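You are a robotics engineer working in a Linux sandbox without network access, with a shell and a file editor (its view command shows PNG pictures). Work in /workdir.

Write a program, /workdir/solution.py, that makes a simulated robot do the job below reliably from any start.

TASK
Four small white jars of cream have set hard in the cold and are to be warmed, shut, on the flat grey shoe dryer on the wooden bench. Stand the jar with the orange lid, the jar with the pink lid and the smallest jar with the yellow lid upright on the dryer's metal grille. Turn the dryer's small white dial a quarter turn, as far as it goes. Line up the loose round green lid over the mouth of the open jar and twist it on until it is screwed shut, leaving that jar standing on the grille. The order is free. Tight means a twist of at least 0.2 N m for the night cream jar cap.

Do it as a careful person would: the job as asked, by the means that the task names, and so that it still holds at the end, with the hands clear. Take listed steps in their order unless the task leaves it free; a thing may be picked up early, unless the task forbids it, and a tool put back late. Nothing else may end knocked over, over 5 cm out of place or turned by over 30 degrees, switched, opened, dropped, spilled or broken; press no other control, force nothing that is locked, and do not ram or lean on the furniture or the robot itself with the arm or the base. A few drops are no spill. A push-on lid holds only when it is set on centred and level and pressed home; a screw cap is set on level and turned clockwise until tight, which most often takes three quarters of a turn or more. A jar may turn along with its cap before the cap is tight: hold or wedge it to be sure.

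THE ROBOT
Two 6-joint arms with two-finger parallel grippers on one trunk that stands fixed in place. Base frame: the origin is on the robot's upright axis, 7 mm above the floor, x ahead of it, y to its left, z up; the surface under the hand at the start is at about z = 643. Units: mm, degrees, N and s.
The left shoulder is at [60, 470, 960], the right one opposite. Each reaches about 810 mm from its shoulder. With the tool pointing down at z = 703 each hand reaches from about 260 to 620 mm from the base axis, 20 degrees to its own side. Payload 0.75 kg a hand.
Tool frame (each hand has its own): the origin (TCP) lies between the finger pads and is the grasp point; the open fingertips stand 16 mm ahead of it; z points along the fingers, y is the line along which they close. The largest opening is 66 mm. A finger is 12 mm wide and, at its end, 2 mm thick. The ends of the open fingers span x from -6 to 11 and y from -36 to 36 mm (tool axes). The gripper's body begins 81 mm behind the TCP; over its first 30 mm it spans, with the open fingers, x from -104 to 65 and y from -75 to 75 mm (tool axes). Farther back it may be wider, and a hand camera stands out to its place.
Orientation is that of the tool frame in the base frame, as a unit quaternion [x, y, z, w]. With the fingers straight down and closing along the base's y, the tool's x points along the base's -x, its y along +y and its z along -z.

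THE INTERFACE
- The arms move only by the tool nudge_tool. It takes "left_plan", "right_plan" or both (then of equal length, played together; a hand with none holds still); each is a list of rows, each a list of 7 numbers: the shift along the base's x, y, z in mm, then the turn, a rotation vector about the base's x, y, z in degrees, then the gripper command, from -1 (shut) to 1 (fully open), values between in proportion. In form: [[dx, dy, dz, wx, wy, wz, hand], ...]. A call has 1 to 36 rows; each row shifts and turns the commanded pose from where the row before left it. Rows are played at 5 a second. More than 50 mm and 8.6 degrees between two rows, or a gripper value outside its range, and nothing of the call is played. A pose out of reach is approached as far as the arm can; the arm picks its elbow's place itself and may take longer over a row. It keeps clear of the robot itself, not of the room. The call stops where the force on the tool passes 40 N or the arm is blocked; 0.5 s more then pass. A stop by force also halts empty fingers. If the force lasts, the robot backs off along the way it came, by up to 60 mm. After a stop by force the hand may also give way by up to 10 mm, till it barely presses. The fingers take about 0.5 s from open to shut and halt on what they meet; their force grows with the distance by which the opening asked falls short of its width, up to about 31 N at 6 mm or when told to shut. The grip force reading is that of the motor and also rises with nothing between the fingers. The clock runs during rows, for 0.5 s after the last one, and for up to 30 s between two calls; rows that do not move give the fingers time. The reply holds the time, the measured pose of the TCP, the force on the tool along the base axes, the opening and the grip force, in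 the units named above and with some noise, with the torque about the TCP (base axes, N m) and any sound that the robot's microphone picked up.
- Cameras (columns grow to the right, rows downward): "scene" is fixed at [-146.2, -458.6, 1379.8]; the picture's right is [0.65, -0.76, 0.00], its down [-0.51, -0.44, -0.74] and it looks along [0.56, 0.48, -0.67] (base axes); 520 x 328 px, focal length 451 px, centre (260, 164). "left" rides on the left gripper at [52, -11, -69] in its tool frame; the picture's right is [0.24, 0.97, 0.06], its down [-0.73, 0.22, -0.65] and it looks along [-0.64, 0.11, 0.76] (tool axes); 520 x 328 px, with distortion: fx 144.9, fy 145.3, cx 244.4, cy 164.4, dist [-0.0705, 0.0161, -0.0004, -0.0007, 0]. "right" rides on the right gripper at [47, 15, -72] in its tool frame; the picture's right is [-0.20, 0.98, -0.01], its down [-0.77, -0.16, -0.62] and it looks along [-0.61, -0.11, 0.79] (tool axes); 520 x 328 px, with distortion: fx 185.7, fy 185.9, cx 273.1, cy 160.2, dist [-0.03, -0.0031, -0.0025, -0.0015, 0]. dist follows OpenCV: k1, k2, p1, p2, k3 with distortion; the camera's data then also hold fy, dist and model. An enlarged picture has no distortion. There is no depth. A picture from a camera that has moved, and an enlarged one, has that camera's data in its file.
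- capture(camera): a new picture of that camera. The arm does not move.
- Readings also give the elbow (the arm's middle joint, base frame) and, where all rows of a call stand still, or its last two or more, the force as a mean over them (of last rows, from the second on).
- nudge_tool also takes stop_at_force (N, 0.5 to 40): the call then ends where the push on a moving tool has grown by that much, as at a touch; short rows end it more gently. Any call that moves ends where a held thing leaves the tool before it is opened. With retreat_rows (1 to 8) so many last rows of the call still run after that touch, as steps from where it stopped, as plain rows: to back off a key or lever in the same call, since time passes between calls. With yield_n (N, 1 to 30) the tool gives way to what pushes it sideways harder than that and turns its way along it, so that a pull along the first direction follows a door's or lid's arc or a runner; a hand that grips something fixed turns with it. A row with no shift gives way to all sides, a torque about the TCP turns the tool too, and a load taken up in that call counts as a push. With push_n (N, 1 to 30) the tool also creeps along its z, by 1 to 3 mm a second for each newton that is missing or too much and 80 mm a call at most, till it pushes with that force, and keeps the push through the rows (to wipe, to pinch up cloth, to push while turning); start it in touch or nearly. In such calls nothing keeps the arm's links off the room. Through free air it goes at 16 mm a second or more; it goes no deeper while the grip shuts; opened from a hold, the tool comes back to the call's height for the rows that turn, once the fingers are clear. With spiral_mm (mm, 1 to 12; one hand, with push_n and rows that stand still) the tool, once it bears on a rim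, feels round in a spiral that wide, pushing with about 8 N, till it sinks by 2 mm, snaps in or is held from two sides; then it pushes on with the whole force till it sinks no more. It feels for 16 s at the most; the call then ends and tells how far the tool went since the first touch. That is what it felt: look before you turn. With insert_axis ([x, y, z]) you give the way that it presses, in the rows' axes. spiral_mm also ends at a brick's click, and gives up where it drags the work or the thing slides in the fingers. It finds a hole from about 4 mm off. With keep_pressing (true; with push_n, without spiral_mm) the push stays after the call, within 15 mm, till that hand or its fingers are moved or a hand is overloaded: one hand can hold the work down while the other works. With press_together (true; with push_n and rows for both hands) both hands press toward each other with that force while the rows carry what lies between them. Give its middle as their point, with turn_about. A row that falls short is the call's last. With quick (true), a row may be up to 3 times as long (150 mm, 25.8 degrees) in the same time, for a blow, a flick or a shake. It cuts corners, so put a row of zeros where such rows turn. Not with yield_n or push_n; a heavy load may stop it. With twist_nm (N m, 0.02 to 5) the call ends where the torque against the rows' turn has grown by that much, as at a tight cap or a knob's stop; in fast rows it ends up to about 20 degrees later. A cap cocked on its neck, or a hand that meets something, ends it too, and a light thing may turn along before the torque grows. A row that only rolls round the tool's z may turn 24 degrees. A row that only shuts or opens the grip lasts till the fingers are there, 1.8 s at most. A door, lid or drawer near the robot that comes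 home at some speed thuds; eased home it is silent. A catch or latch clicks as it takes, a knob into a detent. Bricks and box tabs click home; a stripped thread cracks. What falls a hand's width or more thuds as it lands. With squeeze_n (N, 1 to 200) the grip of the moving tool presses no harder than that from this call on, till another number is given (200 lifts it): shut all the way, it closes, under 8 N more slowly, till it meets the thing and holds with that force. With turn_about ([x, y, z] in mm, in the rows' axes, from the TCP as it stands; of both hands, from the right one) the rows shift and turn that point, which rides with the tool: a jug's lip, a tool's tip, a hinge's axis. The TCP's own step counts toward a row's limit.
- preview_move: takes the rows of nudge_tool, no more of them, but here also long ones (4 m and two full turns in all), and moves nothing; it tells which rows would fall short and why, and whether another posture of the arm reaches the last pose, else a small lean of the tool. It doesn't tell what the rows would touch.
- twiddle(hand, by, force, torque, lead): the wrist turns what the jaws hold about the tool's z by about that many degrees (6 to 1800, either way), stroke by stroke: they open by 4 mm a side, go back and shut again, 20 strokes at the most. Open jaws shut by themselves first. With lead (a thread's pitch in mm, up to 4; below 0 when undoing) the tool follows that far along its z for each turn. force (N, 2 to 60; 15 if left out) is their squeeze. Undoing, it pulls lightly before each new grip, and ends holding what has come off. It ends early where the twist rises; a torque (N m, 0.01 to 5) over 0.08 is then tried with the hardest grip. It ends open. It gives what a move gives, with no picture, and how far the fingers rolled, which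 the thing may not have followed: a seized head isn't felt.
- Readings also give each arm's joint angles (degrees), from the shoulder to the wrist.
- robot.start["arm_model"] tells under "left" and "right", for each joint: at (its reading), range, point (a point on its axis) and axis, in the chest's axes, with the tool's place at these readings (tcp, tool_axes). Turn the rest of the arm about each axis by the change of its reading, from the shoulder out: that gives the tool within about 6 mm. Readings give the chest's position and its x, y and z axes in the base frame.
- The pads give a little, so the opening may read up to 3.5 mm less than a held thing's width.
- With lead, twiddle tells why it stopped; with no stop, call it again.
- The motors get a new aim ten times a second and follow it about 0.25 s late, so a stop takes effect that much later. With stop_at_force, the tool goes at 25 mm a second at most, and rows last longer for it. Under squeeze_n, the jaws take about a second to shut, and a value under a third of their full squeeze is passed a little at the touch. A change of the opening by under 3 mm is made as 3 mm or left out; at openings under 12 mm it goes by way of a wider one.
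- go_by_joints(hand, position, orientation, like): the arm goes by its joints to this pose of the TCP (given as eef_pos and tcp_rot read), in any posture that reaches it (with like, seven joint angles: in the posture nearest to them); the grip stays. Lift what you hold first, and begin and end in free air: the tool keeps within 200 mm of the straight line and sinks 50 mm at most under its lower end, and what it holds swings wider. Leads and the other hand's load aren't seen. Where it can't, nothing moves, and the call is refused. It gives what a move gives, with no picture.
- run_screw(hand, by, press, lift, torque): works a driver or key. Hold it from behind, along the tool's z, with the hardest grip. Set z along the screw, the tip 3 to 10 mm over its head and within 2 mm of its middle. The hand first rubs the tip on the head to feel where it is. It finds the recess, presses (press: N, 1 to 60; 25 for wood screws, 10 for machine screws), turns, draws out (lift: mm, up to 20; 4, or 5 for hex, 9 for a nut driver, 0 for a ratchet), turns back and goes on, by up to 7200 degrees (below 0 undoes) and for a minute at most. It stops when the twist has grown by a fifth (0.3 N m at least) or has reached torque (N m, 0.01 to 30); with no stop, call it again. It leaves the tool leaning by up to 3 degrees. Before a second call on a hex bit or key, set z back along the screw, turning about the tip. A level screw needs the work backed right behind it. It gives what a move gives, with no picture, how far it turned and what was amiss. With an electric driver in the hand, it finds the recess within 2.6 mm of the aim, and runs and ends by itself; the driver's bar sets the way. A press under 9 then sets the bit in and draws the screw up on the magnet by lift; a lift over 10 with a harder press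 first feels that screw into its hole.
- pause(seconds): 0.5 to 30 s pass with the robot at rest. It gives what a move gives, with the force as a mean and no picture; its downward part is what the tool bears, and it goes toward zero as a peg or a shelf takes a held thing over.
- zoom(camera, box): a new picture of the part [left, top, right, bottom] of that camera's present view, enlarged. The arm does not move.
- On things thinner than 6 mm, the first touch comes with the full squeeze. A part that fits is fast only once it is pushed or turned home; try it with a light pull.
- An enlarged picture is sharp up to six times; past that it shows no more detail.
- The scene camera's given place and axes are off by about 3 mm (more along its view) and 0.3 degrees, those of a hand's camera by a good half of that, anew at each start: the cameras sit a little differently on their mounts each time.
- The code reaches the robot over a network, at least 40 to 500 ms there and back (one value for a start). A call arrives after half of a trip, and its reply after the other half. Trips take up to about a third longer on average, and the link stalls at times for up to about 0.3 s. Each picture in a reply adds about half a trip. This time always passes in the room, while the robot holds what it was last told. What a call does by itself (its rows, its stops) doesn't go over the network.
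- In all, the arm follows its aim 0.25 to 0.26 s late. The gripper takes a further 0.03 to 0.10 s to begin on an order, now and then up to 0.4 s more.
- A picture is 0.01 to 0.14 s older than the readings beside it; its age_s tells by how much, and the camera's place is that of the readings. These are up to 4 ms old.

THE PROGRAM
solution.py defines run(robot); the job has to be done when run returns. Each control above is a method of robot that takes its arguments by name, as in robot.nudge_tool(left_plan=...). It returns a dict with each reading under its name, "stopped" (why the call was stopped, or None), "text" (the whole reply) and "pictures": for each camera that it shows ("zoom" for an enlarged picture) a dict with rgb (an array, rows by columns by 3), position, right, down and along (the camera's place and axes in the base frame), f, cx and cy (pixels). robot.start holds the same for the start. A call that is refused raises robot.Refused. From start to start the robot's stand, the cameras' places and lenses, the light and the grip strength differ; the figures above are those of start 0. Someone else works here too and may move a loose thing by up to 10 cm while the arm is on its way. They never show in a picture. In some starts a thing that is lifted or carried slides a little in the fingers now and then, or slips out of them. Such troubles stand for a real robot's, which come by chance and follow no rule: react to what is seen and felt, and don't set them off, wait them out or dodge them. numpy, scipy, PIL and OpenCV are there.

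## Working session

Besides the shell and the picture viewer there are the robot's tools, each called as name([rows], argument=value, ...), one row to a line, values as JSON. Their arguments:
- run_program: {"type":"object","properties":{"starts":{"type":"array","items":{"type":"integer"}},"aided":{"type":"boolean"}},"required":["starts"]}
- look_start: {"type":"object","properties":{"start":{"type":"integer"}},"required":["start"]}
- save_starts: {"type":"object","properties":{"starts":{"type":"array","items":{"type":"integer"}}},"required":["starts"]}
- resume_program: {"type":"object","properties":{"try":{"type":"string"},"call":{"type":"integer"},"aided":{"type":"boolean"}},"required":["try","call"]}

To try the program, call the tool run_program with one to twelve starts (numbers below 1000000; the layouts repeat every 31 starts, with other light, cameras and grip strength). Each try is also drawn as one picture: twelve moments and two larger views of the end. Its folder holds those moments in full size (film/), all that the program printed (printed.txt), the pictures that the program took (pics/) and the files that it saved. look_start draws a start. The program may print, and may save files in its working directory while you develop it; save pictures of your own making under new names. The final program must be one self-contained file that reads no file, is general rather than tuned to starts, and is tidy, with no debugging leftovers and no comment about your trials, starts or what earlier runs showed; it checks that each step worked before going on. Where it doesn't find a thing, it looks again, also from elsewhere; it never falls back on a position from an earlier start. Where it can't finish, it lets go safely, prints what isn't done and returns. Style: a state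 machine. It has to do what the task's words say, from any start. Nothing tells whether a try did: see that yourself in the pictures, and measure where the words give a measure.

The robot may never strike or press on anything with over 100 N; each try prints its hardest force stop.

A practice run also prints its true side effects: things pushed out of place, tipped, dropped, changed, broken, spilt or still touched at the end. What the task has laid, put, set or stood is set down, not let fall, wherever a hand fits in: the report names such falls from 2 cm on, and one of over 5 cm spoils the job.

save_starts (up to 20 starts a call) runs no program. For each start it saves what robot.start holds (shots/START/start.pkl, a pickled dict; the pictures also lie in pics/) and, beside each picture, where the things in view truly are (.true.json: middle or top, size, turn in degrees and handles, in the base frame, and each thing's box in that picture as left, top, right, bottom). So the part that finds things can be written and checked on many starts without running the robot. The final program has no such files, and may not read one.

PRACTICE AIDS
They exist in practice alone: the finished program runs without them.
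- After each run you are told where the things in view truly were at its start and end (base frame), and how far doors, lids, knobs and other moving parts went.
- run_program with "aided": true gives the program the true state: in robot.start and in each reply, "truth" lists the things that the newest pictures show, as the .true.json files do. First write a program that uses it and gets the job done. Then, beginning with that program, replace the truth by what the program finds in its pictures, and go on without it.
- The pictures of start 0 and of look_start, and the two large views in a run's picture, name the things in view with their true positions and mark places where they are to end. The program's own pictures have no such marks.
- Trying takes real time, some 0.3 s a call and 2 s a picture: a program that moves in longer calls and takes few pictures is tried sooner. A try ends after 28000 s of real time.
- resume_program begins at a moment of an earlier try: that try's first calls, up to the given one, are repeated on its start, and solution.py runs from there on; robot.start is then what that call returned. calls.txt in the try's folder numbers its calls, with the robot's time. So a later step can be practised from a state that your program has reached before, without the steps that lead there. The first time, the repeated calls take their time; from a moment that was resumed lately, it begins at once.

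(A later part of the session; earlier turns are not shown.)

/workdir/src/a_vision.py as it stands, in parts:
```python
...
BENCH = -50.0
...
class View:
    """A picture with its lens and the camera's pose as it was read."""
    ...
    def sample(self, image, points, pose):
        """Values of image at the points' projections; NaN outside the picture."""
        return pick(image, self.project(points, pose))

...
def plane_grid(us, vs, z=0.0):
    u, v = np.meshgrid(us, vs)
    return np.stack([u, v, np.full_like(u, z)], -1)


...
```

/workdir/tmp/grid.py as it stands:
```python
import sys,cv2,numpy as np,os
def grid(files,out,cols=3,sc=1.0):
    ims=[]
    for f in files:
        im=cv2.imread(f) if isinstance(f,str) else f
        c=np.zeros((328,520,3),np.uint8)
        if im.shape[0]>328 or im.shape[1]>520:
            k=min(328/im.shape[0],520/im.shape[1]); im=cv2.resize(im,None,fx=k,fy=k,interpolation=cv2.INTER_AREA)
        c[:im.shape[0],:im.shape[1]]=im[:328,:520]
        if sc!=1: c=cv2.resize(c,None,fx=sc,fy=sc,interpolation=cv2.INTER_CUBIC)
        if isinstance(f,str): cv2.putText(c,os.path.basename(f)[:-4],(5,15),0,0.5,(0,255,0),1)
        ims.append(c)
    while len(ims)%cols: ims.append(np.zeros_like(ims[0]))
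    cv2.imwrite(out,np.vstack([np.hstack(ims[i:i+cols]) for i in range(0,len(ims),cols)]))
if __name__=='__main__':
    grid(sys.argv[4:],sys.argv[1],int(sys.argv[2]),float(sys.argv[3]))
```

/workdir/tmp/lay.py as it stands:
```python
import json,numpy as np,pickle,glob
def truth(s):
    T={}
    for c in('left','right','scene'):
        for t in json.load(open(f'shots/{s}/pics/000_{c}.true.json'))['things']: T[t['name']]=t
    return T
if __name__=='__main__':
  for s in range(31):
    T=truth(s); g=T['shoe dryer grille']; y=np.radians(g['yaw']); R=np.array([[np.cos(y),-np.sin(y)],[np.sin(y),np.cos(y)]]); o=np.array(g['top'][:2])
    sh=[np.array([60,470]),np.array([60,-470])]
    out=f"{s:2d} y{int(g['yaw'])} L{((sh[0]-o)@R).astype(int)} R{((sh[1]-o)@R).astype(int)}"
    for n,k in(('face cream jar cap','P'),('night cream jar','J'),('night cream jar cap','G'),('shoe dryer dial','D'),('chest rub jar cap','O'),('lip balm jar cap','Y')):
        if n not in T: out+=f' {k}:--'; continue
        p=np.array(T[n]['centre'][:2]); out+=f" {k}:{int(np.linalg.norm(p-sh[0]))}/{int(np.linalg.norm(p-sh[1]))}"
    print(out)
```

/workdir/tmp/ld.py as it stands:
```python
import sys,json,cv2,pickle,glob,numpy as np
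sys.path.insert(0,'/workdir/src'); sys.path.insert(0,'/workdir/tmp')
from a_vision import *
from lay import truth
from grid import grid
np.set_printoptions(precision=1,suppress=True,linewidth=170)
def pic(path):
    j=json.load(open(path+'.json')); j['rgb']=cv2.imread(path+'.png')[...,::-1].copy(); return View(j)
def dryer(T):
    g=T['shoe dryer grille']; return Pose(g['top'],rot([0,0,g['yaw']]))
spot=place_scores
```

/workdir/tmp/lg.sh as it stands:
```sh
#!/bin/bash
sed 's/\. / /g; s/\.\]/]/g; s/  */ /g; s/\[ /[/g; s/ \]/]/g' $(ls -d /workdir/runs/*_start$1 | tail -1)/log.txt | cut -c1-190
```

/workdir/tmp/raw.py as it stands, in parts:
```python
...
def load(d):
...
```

```bash
cd /workdir; bash tmp/lg.sh 124 | grep -v "correct\|hook miss\|agree\|lying spot\|weak" | cut -c1-150 | head -75; bash tmp/lg.sh 124 | grep -v "correct\|hook miss\|agree\|lying spot\|weak\|plan" | grep -A22 "dial stands"| cut -c1-150
```

```text
== SURVEY call 0 t 0 cpu 1
 noted orange[300 -135]e2 yellow[312 -18]e3 pink[-195 -111]e2 green[93 -96]e3 open[-75 -96]e4
== BRING_NEAR call 11 t 11.8 cpu 1
 plan right [27 -52 110] lean 0 q [45 47 65 0 67 -0] gap 64.0
 SHIFT open [-75 -96 54] [-6 -75 54]
 plan right [-8 -73 70] lean 0 q [48 53 62 4 64 0] gap 54.0
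 measure open FAILED true at [-79.6 -95.4 54]
 noted orange[300 -135]e2 yellow[312 -18]e3 pink[-195 -111]e2 green[93 -96]e3 open[-78 -93]e2
 noted orange[300 -135]e2 yellow[312 -18]e3 pink[-195 -111]e2 green[93 -96]e3 open[300 -189]e394
 plan right [298 -183 19] lean 10 q [19 31 124 4 33 -0] gap 21.0
 measure open FAILED true at [-79.6 -95.4 54]
 noted orange[300 -135]e2 yellow[312 -18]e3 pink[-195 -111]e2 green[93 -96]e3 open[54 -189]e170
 noted orange[300 -135]e2 yellow[312 -18]e3 pink[-195 -111]e2 green[93 -96]e3 open[-75 -96]e4
 plan left [-74 -95 70] lean 8 q [55 52 66 -0 55 -0] gap 53.0
 plan left [-60 -58 94] lean 16 q [52 51 64 -0 50 -0] gap 23.0
 measure open [-79.8 -95.1 54.9] err [-0.2 0.4 0.9]
 measure open [-80.2 -95 54.9] err [-0.6 0.4 0.9]
 plan left [-77 -93 53] lean 20 q [53 47 82 1 32 -0] gap 35.0
 measure open [-80 -95.3 54.9] err [-0.4 0.2 0.9]
 measure open [-80.3 -95.2 54.9] err [-0.7 0.2 0.9]
 shut 53.0 grip 20.5
 load [4.7 -0 -2.9] [-19.5 -0.1 -53.6] w 53.0 err [-0.9 -0.5 1.5]
 plan left [-18 -101 63] lean 20 q [61 58 57 -17 52 53] gap 12.0
 load [4.7 -0 -2.9] [-19.5 -0.1 -53.6] w 53.0 err [0.2 -1.4 1]
 measure open [-19.4 -104.9 55.3] err [-0.2 -0.2 1.3]
== TAKE_LID call 80 t 103.7 cpu 7
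 SHIFT green [93 -96 12] [84 -18 12]
 plan right [82 -15 26] lean 0 q [37 56 65 4 58 -0] gap 10.0
 measure green FAILED true at [90 -95.2 12.2]
 noted open[-19 -105]e1 orange[300 -135]e2 yellow[312 -18]e3 pink[-195 -111]e2
 noted open[-19 -105]e1 orange[300 -135]e2 yellow[312 -18]e3 pink[-195 -111]e2 green[93 -96]e3
 plan right [91 -94 26] lean 0 q [41 45 90 4 45 -10] gap 10.0
 measure green [89.9 -95.6 12.4] err [-0.1 -0.4 0.1]
 measure green [89.9 -96.4 12.3] err [-0.1 -1.2 0.1]
 shut 55.0 grip 20.4
 load [4.3 0.1 6.9] [-0.3 0 -57] w 55.0 err [-0.4 -0.7 -0.2]
== SET_LID call 104 t 131.2 cpu 9
 measure open [-18.4 -105 55.5] err [0.8 -0.2 1.5]
 load [4.5 0.1 7.3] [-0.3 0 -57] w 55.0 err [2 -0 -0.2]
 load [4.1 0.1 7.1] [-0.3 0 -57] w 55.0 err [0.9 -0.4 -0.2]
== SCREW call 124 t 156.5 cpu 10
 turned jar [-27 -103] cap [-27 -103 52] t0 rel 179
== TIGHTEN call 135 t 178.1 cpu 10
 SHIFT greenJ [-24 -101 60] [-57 -45 58]
>> TIGHTEN: there is no clear way to bring a hand there
== RECOVER call 135 t 178.1 cpu 10
== BRING_NEAR call 137 t 181.2 cpu 10
 plan right [-60 -42 57] lean 20 q [50 54 65 4 40 -1] gap 39.0
 measure greenJ FAILED true at [-27.1 -103 58.2]
 noted orange[300 -135]e2 yellow[312 -18]e3 pink[-195 -111]e2 green[-42 -87]e50 open[-36 93]e196
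 noted orange[300 -135]e2 yellow[312 -18]e3 pink[-195 -111]e2 green[-60 -117]e58 open[-36 93]e196
>> BRING_NEAR: the jar with the green lid is not to be seen
== RECOVER call 143 t 189.4 cpu 12
== CHECK_JAR call 145 t 194.9 cpu 12
== TAKE_JAR call 145 t 194.9 cpu 12
 SHIFT orange [300 -135 5] [348 -129 5]
 plan right [346 -127 1] lean 10 q [12 37 116 -6 35 -28] gap 18.0
 measure orange FAILED true at [298.2 -136.5 4.2]
 noted orange[300 -132]e4 yellow[312 -18]e3 pink[-195 -111]e2 green[-60 -117]e58 open[-24 -6]e97
 noted orange[300 -132]e4 yellow[312 -18]e3 pink[-195 -111]e2 green[-60 -117]e58 open[-24 -6]e97
 plan right [300 -129 2] lean 0 q [17 35 121 4 23 9] gap 19.0
 measure orange [297.4 -136.1 3.9] err [-0.8 0.4 -0.4]
 measure orange [297.1 -136.9 3.7] err [-1.1 -0.4 -0.5]
 shut 48.8 grip 20.3
 load [4.4 -0.2 -3.5] [-0.1 -0 -57] w 48.8 err [-1 -0.4 -1.3]
== STAND_JAR call 170 t 228.8 cpu 17
 plan right [77 -23 61] lean 0 q [38 51 68 4 60 -1] gap 36.0
 load [4.4 0 -3.3] [-0.1 -0 -57] w 48.8 err [-0.2 -1.1 -0.3]
 measure orange [79.7 -24.9 54] err [0.5 -0.9 -0.3]
== CHECK_JAR call 183 t 247.4 cpu 18
== TAKE_JAR call 183 t 247.4 cpu 18
 SHIFT yellow [312 -18 -17] [318 72 -17]
 plan right [319 75 -20] lean 0 q [10 63 61 4 55 29] gap 14.0
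 measure yellow FAILED true at [308.6 -18 -17.8]
 noted orange[80 -25]e1 yellow[-192 180]e538 pink[-195 -111]e2 green[-60 -117]e58 open[-24 -6]e97
>> the dial stands at 89 degrees
== BRING_NEAR call 279 t 396.1 cpu 29
 measure open FAILED true at [-48.4 -105.2 54]
 noted orange[80 -25]e1 yellow[40 -107]e0 pink[-96 -4]e1 green[-60 -117]e48 open[-3 192]e304
 noted orange[80 -25]e1 yellow[40 -107]e0 pink[-96 -4]e1 green[-84 -120]e59 open[300 -189]e361
 measure open FAILED true at [-48.4 -105.2 54]
 noted orange[80 -25]e1 yellow[40 -107]e0 pink[-96 -4]e1 green[-84 -120]e59 open[54 -189]e141
 noted orange[80 -25]e1 yellow[40 -107]e0 pink[-96 -4]e1 green[-84 -120]e59 open[54 -189]e141
 measure open FAILED true at [-48.4 -105.2 54]
 noted orange[80 -25]e1 yellow[40 -107]e0 pink[-96 -4]e1 green[-84 -120]e59 open[96 -189]e174
 noted orange[80 -25]e1 yellow[40 -107]e0 pink[-96 -4]e1 green[-84 -120]e59 open[-234 -141]e195
 measure open FAILED true at [-48.4 -105.2 54]
 noted orange[80 -25]e1 yellow[40 -107]e0 pink[-96 -4]e1 green[-84 -120]e59 open[96 -189]e174
 noted orange[80 -25]e1 yellow[40 -107]e0 pink[-96 -4]e1 green[-84 -120]e59 open[96 -189]e174
 measure open FAILED true at [-48.4 -105.2 54]
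 noted orange[80 -25]e1 yellow[40 -107]e0 pink[-96 -4]e1 green[-84 -120]e59 open[-249 -54]e213
 noted orange[80 -25]e1 yellow[40 -107]e0 pink[-96 -4]e1 green[-84 -120]e59 open[-249 -54]e213
>> BRING_NEAR: the open jar is not where it seemed to be
== RECOVER call 325 t 454.0 cpu 40
== BRING_NEAR call 327 t 459.6 cpu 40
 measure open FAILED true at [-48.4 -105.2 54]
 noted orange[80 -25]e1 yellow[40 -107]e0 pink[-96 -4]e1 green[-84 -120]e59 open[54 -234]e171
 noted orange[80 -25]e1 yellow[40 -107]e0 pink[-96 -4]e1 green[-84 -120]e59 open[54 -234]e171
```

```bash
cd /workdir; F='correct\|hook miss\|agree\|lying spot\|weak'; bash tmp/lg.sh 125 | grep -v "$F" | cut -c1-130 | head -52 | tail -44; echo ......126; bash tmp/lg.sh 126 | grep -v "$F" | cut -c1-130 | grep -A42 -m1 "== SET_LID"
```

```text
 noted orange[297 -114]e1 yellow[297 -3]e1 pink[-192 -129]e2 green[90 -99]e4 open[-81 -96]e1
 plan left [-78 -94 70] lean 0 q [53 52 64 0 64 -0] gap 54.0
 plan left [-96 -92 110] lean 0 q [52 45 69 0 65 -0] gap 40.0
 MOVED night cream jar [-67 -94 26] to [-20 -89 26] tilt 0 call 30
 measure open FAILED true at [-23.9 -87.7 54]
 noted orange[297 -114]e1 yellow[297 -3]e1 pink[-192 -129]e2 green[90 -99]e4 open[-24 -87]e0
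 noted orange[297 -114]e1 yellow[297 -3]e1 pink[-192 -129]e2 green[90 -99]e4 open[-24 -87]e0
 plan left [-25 -88 70] lean 16 q [56 53 64 -2 47 -1] gap 52.0
 measure open [-23.2 -88.7 54.3] err [0.7 -1 0.3]
 measure open [-22.7 -89 54.5] err [1.2 -1.3 0.5]
 plan right [-25 -86 52] lean 8 q [54 54 64 -2 53 -0] gap 35.0
 measure open [-23.2 -88.9 54.8] err [0.7 -1.2 0.8]
 measure open [-23.4 -89.1 54.6] err [0.5 -1.4 0.6]
 shut 52.5 grip 33.1
 load [4.6 0 -4] [-8.3 -0.1 -56.4] w 53.4 err [-2.1 -2.3 14]
 plan right [3 -102 61] lean 8 q [56 52 68 -11 60 87] gap 9.0
 load [4.6 0 -4] [-8.3 -0.1 -56.4] w 46.7 err [1 0.2 14.6]
 STOP call 78 stopped in row 5 (right hand): the force on the tool passed its limit at 40 N (the readings are from after the stop)
>> BRING_NEAR: stopped in row 5 (right hand): the force on the tool passed its limit at 40 N (the readings are from after the stop
== RECOVER call 78 t 80.8 cpu 8
 load [4.6 0 -4] [-8.3 -0.1 -56.4] w 46.7 err [0.9 0 10.8]
 plan right [-1 -62 61] lean 8 q [52 54 63 -7 56 34] gap 17.0
 load [4.6 0 -4] [-8.3 -0.1 -56.4] w 46.7 err [-0.6 -0.6 11.3]
 measure open FAILED true at [-0.7 -63.4 54]
>> RECOVER: the open jar is not seen where it was set down
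== BRING_NEAR call 93 t 98.5 cpu 8
 noted orange[297 -114]e1 yellow[297 -3]e1 pink[-192 -129]e2 green[90 -99]e4 open[-0 -63]e0
 plan right [-1 -62 70] lean 8 q [50 52 64 -2 55 -0] gap 53.0
 measure open [0.3 -65.2 54.7] err [1.1 -1.8 0.7]
 measure open [-0.6 -64.7 54.4] err [0.2 -1.3 0.4]
 plan right [-3 -62 52] lean 8 q [50 55 63 -2 54 -0] gap 35.0
 measure open [-0.4 -64.6 54.8] err [0.3 -1.2 0.8]
 measure open [-0.4 -64.3 54.5] err [0.3 -0.9 0.5]
 shut 50.6 grip 33.2
 load [3.9 0 -3.1] [-7.9 0.2 -56.4] w 50.6 err [-0.6 -0.9 0.5]
 plan right [98 -23 62] lean 8 q [39 48 75 -1 48 -1] gap 18.0
 STOP call 123 stopped in row 4 (right hand): the held thing left the tool; the commanded pose is now the measured one
>> BRING_NEAR: stopped in row 4 (right hand): the held thing left the tool; the commanded pose is now the measured one
== RECOVER call 123 t 131.7 cpu 10
>> RECOVER: the open jar has slipped out
== CHECK_JAR call 125 t 134.8 cpu 10
== TAKE_JAR call 125 t 134.8 cpu 10
 SHIFT orange [297 -114 5] [339 -63 5]
 plan right [337 -61 2] lean 0 q [14 43 101 -2 35 -40] gap 19.0
......126
== SET_LID call 33 t 37.5 cpu 4
 measure open FAILED true at [-79.7 -94.6 54]
>> SET_LID: the open jar is not where it was
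== RECOVER call 37 t 42.5 cpu 4
 load [4.1 -0.3 6.4] [-0.5 -0.1 -57] w 54.9 err [1.3 -1.7 -0.5]
 plan right [57 -3 29] lean 0 q [36 51 76 -3 52 1] gap 13.0
 fit_lid failed green
 load [4.1 -0.3 6.4] [-0.5 -0.1 -57] w 54.2 err [1.2 1.5 23.6]
 STOP call 44 stopped in row 1 (right hand): the held thing left the tool; the commanded pose is now the measured one
>> RECOVER: stopped in row 1 (right hand): the held thing left the tool; the commanded pose is now the measured one
== RECOVER call 44 t 53.1 cpu 6
>> RECOVER: the green lid has slipped out
== BRING_NEAR call 46 t 56.5 cpu 6
 noted orange[315 -129]e4 yellow[300 -6]e2 pink[-192 -123]e6 green[63 -9]e1 open[-81 -93]e2
== TAKE_LID call 52 t 63.5 cpu 7
 plan right [61 -6 26] lean 0 q [36 51 77 -2 52 1] gap 10.0
 measure green [61.7 -8.9 12.3] err [-0.2 -0.8 0]
 measure green [61.9 -9 12.1] err [-0 -0.9 -0.2]
 shut 54.9 grip 29.0
 load [3.6 0 4.4] [-0.1 -0.1 -57] w 54.9 err [0.1 -1 -1.1]
== SET_LID call 68 t 83.1 cpu 7
 measure open [-77.5 -95 53.5] err [2.1 -0.4 -0.5]
 load [3.6 -0.1 4.7] [-0.1 -0.1 -57] w 54.9 err [1.3 -0.4 -2.3]
 load [3.4 0.3 4.5] [-0.1 -0.1 -57] w 54.9 err [0.2 -0.3 -2.7]
== SCREW call 89 t 109.3 cpu 8
 turned jar [-85 -94] cap [-85 -95 53] t1 rel 137
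== TIGHTEN call 100 t 130.5 cpu 8
 SHIFT greenJ [-82 -91 59] [-87 -18 58]
 plan right [-87 -18 74] lean 0 q [48 67 34 -2 79 -39] gap 58.0
 measure greenJ FAILED true at [-84.6 -93.5 58.2]
>> TIGHTEN: a pose is out of reach
== RECOVER call 109 t 144.3 cpu 9
== CHECK_JAR call 111 t 148.3 cpu 9
== TAKE_JAR call 111 t 148.3 cpu 9
 SHIFT orange [315 -129 5] [291 -93 5]
 plan right [288 -92 2] lean 0 q [11 36 121 -3 24 -59] gap 21.0
 measure orange [314.6 -128.2 5.5] err [-1.2 -3.7 0.3]
 plan right [314 -125 2] lean 10 q [7 36 121 -3 33 1] gap 31.0
 measure orange [314 -128.1 5.6] err [-1.9 -3.6 0.3]
 measure orange [314.6 -128 5.9] err [-1.2 -3.5 0.7]
 shut 49.0 grip 29.2
 load [2.1 0 -1.9] [10 0.3 -56.1] w 49.0 err [-1.1 -4.1 0.6]
== STAND_JAR call 126 t 168.9 cpu 10
```

```bash
cd /workdir; F='correct\|hook miss\|agree\|lying spot\|weak'; bash tmp/lg.sh 126 | grep -v "$F" | cut -c1-130 | grep -B7 -A62 -m1 "yellow lid has slipped" | grep -v "^==\|noted"; echo .....128;  bash tmp/lg.sh 128 | grep -v "$F" | cut -c1-130 | grep -B9 -A8 -m1 "orange lid has slipped"
```

```text
 shut 36.6 grip 28.7
 load [4.1 -0 -3.5] [-0.4 0.1 -57] w 36.6 err [-0.3 -0.9 0.3]
 plan right [96 -105 39] lean 0 q [39 35 107 -2 37 -30] gap 22.0
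 STOP call 161 stopped in row 5 (right hand): the held thing left the tool; the commanded pose is now the measured one
>> STAND_JAR: stopped in row 5 (right hand): the held thing left the tool; the commanded pose is now the measured one
>> RECOVER: the jar with the yellow lid has slipped out
 plan right [267 3 19] lean 0 q [12 42 98 -2 40 -69] gap 19.0
 lying [274.8 -8.6 -31] err [-0.2 -1.8 -0] dir 98 true 95
 plan right [271 -9 -26] lean 0 q [12 47 100 -2 33 -86] gap 8.0
 lying [275.6 -7.4 -31] err [0.6 -0.6 -0] dir 95 true 95
 shut 36.9 grip 28.6
 load [-1.6 0 5.5] [-57 -0.1 0.3] w 36.9 err [-5.8 -1 -6.6]
 plan right [89 -117 24] lean 0 q [41 37 108 -2 35 -94] gap 8.0
 plan right [88 -118 69] lean 0 q [41 31 108 -2 41 1] gap 31.0
 lying [92.9 -114.6 19] err [-0.1 -1 -0] dir 135 true 135
 plan right [92 -115 25] lean 45 q [60 48 102 -55 58 146] gap 7.0
 lying [94.6 -118.1 19] err [1.6 -4.5 -0] dir 168 true 135
 plan right [94 -122 23] lean 10 q [45 35 114 -22 26 -105] gap 7.0
 lying [93.3 -112.7 19] err [0.3 0.9 -0] dir 135 true 135
 plan right [93 -113 25] lean 45 q [60 48 102 -56 59 146] gap 7.0
 lying [95 -118.2 19] err [2 -4.6 -0] dir 165 true 135
 plan right [95 -118 25] lean 36 q [57 39 120 -80 35 143] gap 7.0
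 lying [96.5 -115.3 19] err [3.5 -1.7 -0] dir 135 true 135
 plan right [92 -119 20] lean 45 q [61 49 102 -55 59 -33] gap 7.0
>> TAKE_LYING_JAR: the jar with the yellow lid does not lie still
 plan right [97 -115 69] lean 0 q [40 31 109 -3 41 1] gap 24.0
 lying [92.6 -114.6 19] err [-0.5 -0.9 -0] dir 135 true 135
 plan right [92 -115 25] lean 45 q [60 48 102 -55 59 146] gap 7.0
 lying [94.2 -116.2 19] err [1.2 -2.6 -0] dir 138 true 135
 shut 36.9 grip 28.8
 load [6.5 -0.2 0.3] [35.9 0.3 -44.2] w 36.9 err [-4.2 -6.1 -5.8]
 plan right [95 -109 39] lean 39 q [56 47 95 -41 64 -37] gap 23.0
 load [6.8 0.4 -0.2] [35.9 0.3 -44.2] w 36.9 err [0.5 -1.3 0.7]
 measure yellow [97.2 -106 33.5] err [0 -1.3 0.3]
 SHIFT pink [-192 -123 3] [-201 -24 3]
 plan left [-197 -26 3] lean 42 q [32 63 67 52 57 -116] gap 20.0
 plan left [-118 -61 94] lean 16 q [53 50 65 0 49 -0] gap 28.0
 measure pink FAILED true at [-196.1 -118.6 3.2]
 plan left [-191 -114 2] lean 32 q [43 48 99 69 26 -107] gap 18.0
 measure pink [-197.3 -118.2 3.1] err [-1.2 0.4 -0.2]
 measure pink [-196.8 -117.7 3.3] err [-0.7 0.9 0.1]
 shut 56.1 grip 29.0
 load [3.9 0.1 -3.1] [-30.4 0.3 -48.2] w 56.1 err [-1 0.8 0.1]
 plan left [-96 77 62] lean 32 q [44 69 37 3 42 1] gap 15.0
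 STOP call 279 stopped in row 4 (left hand): the held thing left the tool; the commanded pose is now the measured one
>> STAND_JAR: stopped in row 4 (left hand): the held thing left the tool; the commanded pose is now the measured one
>> RECOVER: the jar with the pink lid has slipped out
 plan right [-184 -117 1] lean 19 q [60 63 60 2 39 -45] gap 7.0
 measure pink [-181.7 -111.9 2.7] err [0.3 0.9 -0.5]
.....128
 measure orange [292.1 -119 3.3] err [0.5 -1.1 -1]
 measure orange [292.1 -118.9 3.1] err [0.5 -1 -1.2]
 shut 48.8 grip 33.1
 load [2.2 -0.5 1.9] [9.6 -0 -56.2] w 50.2 err [-1.7 -2.7 12.9]
== STAND_JAR call 150 t 163.3 cpu 19
 plan right [58 -45 66] lean 10 q [38 47 75 5 68 -5] gap 44.0
 STOP call 151 stopped in row 1 (right hand): the held thing left the tool; the commanded pose is now the measured one
>> STAND_JAR: stopped in row 1 (right hand): the held thing left the tool; the commanded pose is now the measured one
== RECOVER call 151 t 164.7 cpu 20
>> RECOVER: the jar with the orange lid has slipped out
== CHECK_JAR call 153 t 167.7 cpu 20
 noted orange[291 -114]e1 yellow[303 -27]e1 pink[-192 -123]e1 green[-108 -66]e56 open[90 63]e235
== TAKE_JAR call 158 t 175.4 cpu 22
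 plan right [288 -113 2] lean 0 q [13 32 130 5 19 -54] gap 21.0
 measure orange [292.6 -115.1 2.8] err [0.3 -1.3 -1.5]
 measure orange [292.5 -114.8 2.7] err [0.2 -0.9 -1.6]
 shut 48.2 grip 32.7
 load [3.3 -0.2 -3] [-0.1 -0.3 -57] w 48.2 err [0.1 -0.4 -2]
```

```bash
cd /workdir; F='correct\|hook miss\|agree\|lying spot\|weak'; bash tmp/lg.sh 129 | grep -v "$F" | cut -c1-130 | grep -B8 -A3 -m1 "open jar has slipped"; bash tmp/lg.sh 129 | grep -v "$F" | grep -A14 -m1 "SHIFT yellow" | sed 's/noted.*\(yellow[^e]*e[0-9]*\).*/noted \1/'; python3 - <<'E'
import sys; sys.path.insert(0,'tmp')
from ld import *
ims=[]
for r in ('039_start129','039_start124','038_start114'):
    d=[d for d in pickle.load(open(f'runs/{r}/data.pkl','rb')) if d['tag']=='note'][0]
    v=View(d['pic']); ims.append(v.rgb[...,::-1])
for r in ('039_start129','039_start124','038_start114'):
    d=[d for d in pickle.load(open(f'runs/{r}/data.pkl','rb')) if d['tag']=='note'][0]; v=View(d['pic'])
    f=np.nan_to_num(v.sample(v.plain,plane_grid(np.arange(-350,482.,1.6),np.arange(262,-262.,-1.6),BENCH),v.pose)*255).astype(np.uint8)[...,::-1].copy()
    for u in range(-300,481,100): f[:,int((u+350)/1.6)][::4]=(0,255,0)
    for w in range(-200,201,100): f[int((262-w)/1.6)][::4]=(0,255,0)
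    ims.append(f)
grid(ims,'tmp/g.png',3)
E
```

```text
 measure open [16.1 -120.6 54.9] err [-0.2 -0.2 0.9]
 measure open [16.1 -121.5 55.4] err [-0.2 -1.1 1.4]
 shut 50.8 grip 33.2
 load [3.2 0 -3.9] [0 0.1 -57] w 50.8 err [-0.7 -2.3 1.1]
 plan left [63 -105 60] lean 0 q [-2 32 103 0 45 -28] gap 23.0
 STOP call 90 stopped in row 5 (left hand): the held thing left the tool; the commanded pose is now the measured one
>> BRING_NEAR: stopped in row 5 (left hand): the held thing left the tool; the commanded pose is now the measured one
== RECOVER call 90 t 111.5 cpu 11
>> RECOVER: the open jar has slipped out
== CHECK_JAR call 92 t 114.8 cpu 11
== TAKE_JAR call 92 t 114.8 cpu 11
 SHIFT orange [306 -123 5] [342 -78 5]
 SHIFT yellow [300 -18 -17] [330 63 -17]
 plan left [-213 180 -18] lean 36 q [-52 62 69 50 35 -85] gap 14.0
 fit_lid failed yellow
 measure yellow FAILED true at [296.3 -16.5 -16.8]
 noted yellow[-54 -216]e403
 noted yellow[297 -18]e1
 plan left [299 -14 -18] lean 37 q [15 70 51 -41 37 54] gap 4.0
 measure yellow [296.5 -19.1 -15.6] err [0.1 -2.5 1.1]
 measure yellow FAILED true at [296.3 -16.5 -16.8]
 noted yellow[-123 159]e457
 plan left [-120 162 31] lean 24 q [-39 53 71 22 39 -48] gap 12.0
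 fit_lid failed yellow
 measure yellow FAILED true at [296.3 -16.5 -16.8]
 noted yellow[-54 -216]e403
 noted yellow[-54 -216]e403
```

View /workdir/tmp/g.png

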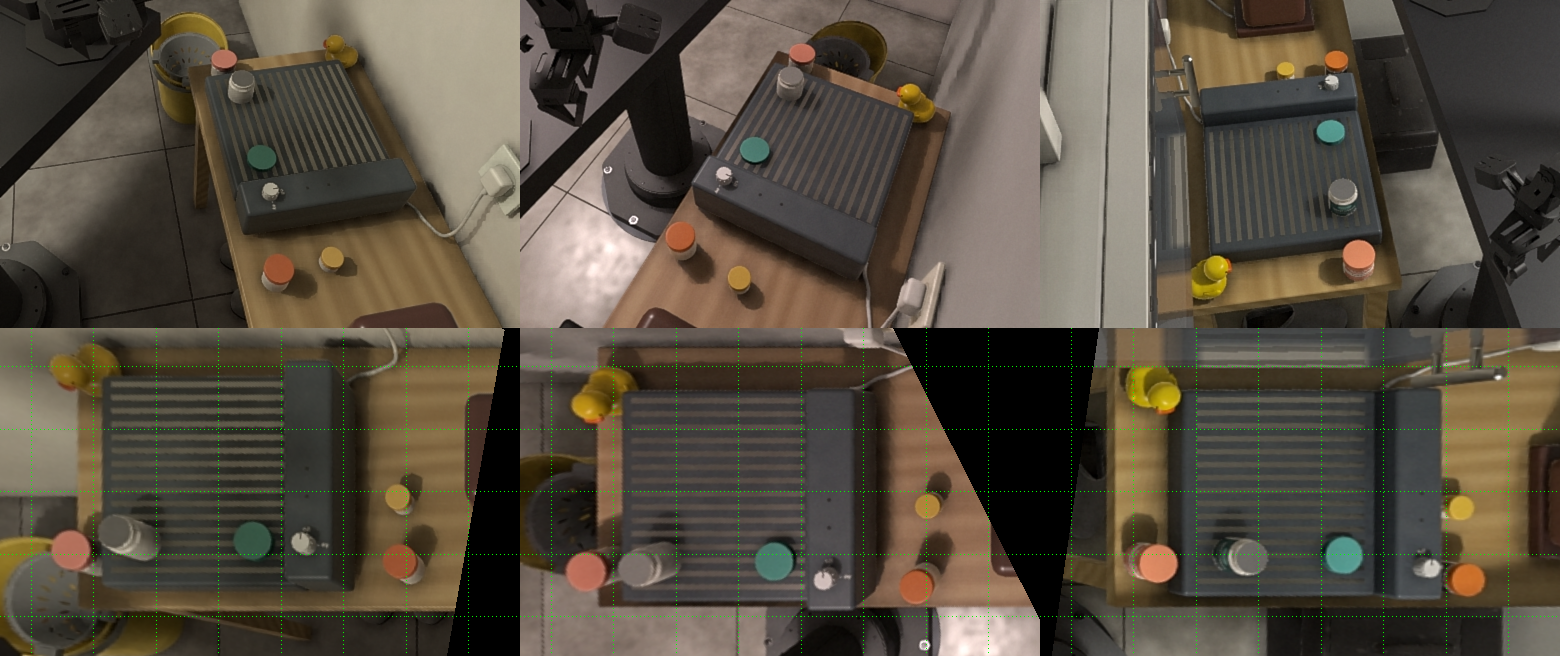

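```bash
cd /workdir; cat tmp/sl.py; python3 tmp/sl.py 037 | cut -c1-200 | head -14; python3 tmp/sl.py 038 | cut -c1-200| head -14; grep -n "== TAKE_JAR" runs/038_start113/log.txt runs/035_start30/log.txt runs/035_start13/log.txt runs/035_start25/log.txt | cut -c1-70
```

```text
import glob,re,sys,numpy as np
for d in sorted(glob.glob(f'runs/{sys.argv[1]}_*')):
    cur=None; out=[]
    for l in open(d+'/log.txt'):
        if l.startswith('  shut'): cur=[]; out.append(cur)
        m=re.match(r'  load \[(.*?)\] \[(.*?)\]',l)
        if m: cur.append(np.array((m[1]+' '+m[2]).split(),float))
    print(d[-7:],*['%.0f/%.0f'%(np.linalg.norm(c[-1][:3]-c[0][:3]),np.linalg.norm(c[-1][3:]-c[0][3:])) for c in out if len(c)>1])
tart100 0/0 0/0 0/0 0/0 0/0 0/0
tart101 0/0 0/0 0/0 0/0
tart102 0/0 1/0 0/0 1/0
tart103 0/0 2/0 0/0 0/0 0/0 0/0
tart104 0/0 2/0 0/0 0/0 1/3 0/0
tart105 0/0 0/0 1/0 0/0
tart106 1/0 0/0 0/0 0/0
tart107 0/0 0/0 0/0 0/0 0/0
tart108 0/0 1/0 0/0 0/0
tart109 0/0 0/0 0/0 0/0
tart110 0/0 0/0 0/0 0/0
tart111 0/0 0/0 0/0 0/0
tart112 1/0 0/0 0/0 0/0
tart113 0/0 0/0 0/0 1/0
tart114 0/0 1/0 0/0 0/0 0/0
tart115 2/4 0/0 0/0 1/0
tart116 0/0 0/0 0/0 0/0
tart117 0/0 0/0 0/0 0/0 1/0 1/0
tart118 0/0 0/0 0/0 0/0 0/0
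tart119 0/0 0/0 0/0 0/0 0/0 1/0
tart120 2/0 0/0 0/0 1/0
tart121 0/0 0/0 0/0 0/0
tart122 0/0 0/0 1/0 0/0
tart123 0/0 1/0 0/0 0/0 0/0
runs/038_start113/log.txt:48:== TAKE_JAR call 120 t 178.0 cpu 6
runs/038_start113/log.txt:63:== TAKE_JAR call 140 t 209.5 cpu 8
runs/038_start113/log.txt:76:== TAKE_JAR call 154 t 231.9 cpu 9
runs/038_start113/log.txt:88:== TAKE_JAR call 175 t 261.4 cpu 11
runs/038_start113/log.txt:109:== TAKE_JAR call 228 t 341.0 cpu 14
runs/035_start30/log.txt:60:== TAKE_JAR call 150 t 227.8 cpu 7
runs/035_start30/log.txt:74:== TAKE_JAR call 170 t 255.9 cpu 8
runs/035_start30/log.txt:106:== TAKE_JAR call 212 t 308.4 cpu 14
runs/035_start30/log.txt:118:== TAKE_JAR call 238 t 344.1 cpu 15
runs/035_start30/log.txt:143:== TAKE_JAR call 298 t 443.2 cpu 19
runs/035_start30/log.txt:185:== TAKE_JAR call 408 t 594.1 cpu 24
runs/035_start30/log.txt:233:== TAKE_JAR call 533 t 765.0 cpu 31
runs/035_start13/log.txt:50:== TAKE_JAR call 119 t 167.9 cpu 5
runs/035_start13/log.txt:62:== TAKE_JAR call 146 t 203.6 cpu 7
runs/035_start13/log.txt:74:== TAKE_JAR call 174 t 239.7 cpu 9
runs/035_start13/log.txt:88:== TAKE_JAR call 197 t 273.4 cpu 10
runs/035_start13/log.txt:104:== TAKE_JAR call 226 t 327.1 cpu 11
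runs/035_start25/log.txt:47:== TAKE_JAR call 129 t 154.9 cpu 5
runs/035_start25/log.txt:59:== TAKE_JAR call 157 t 186.0 cpu 7
runs/035_start25/log.txt:71:== TAKE_JAR call 186 t 216.9 cpu 8
runs/035_start25/log.txt:85:== TAKE_JAR call 210 t 242.4 cpu 9
runs/035_start25/log.txt:102:== TAKE_JAR call 250 t 297.7 cpu 10
```

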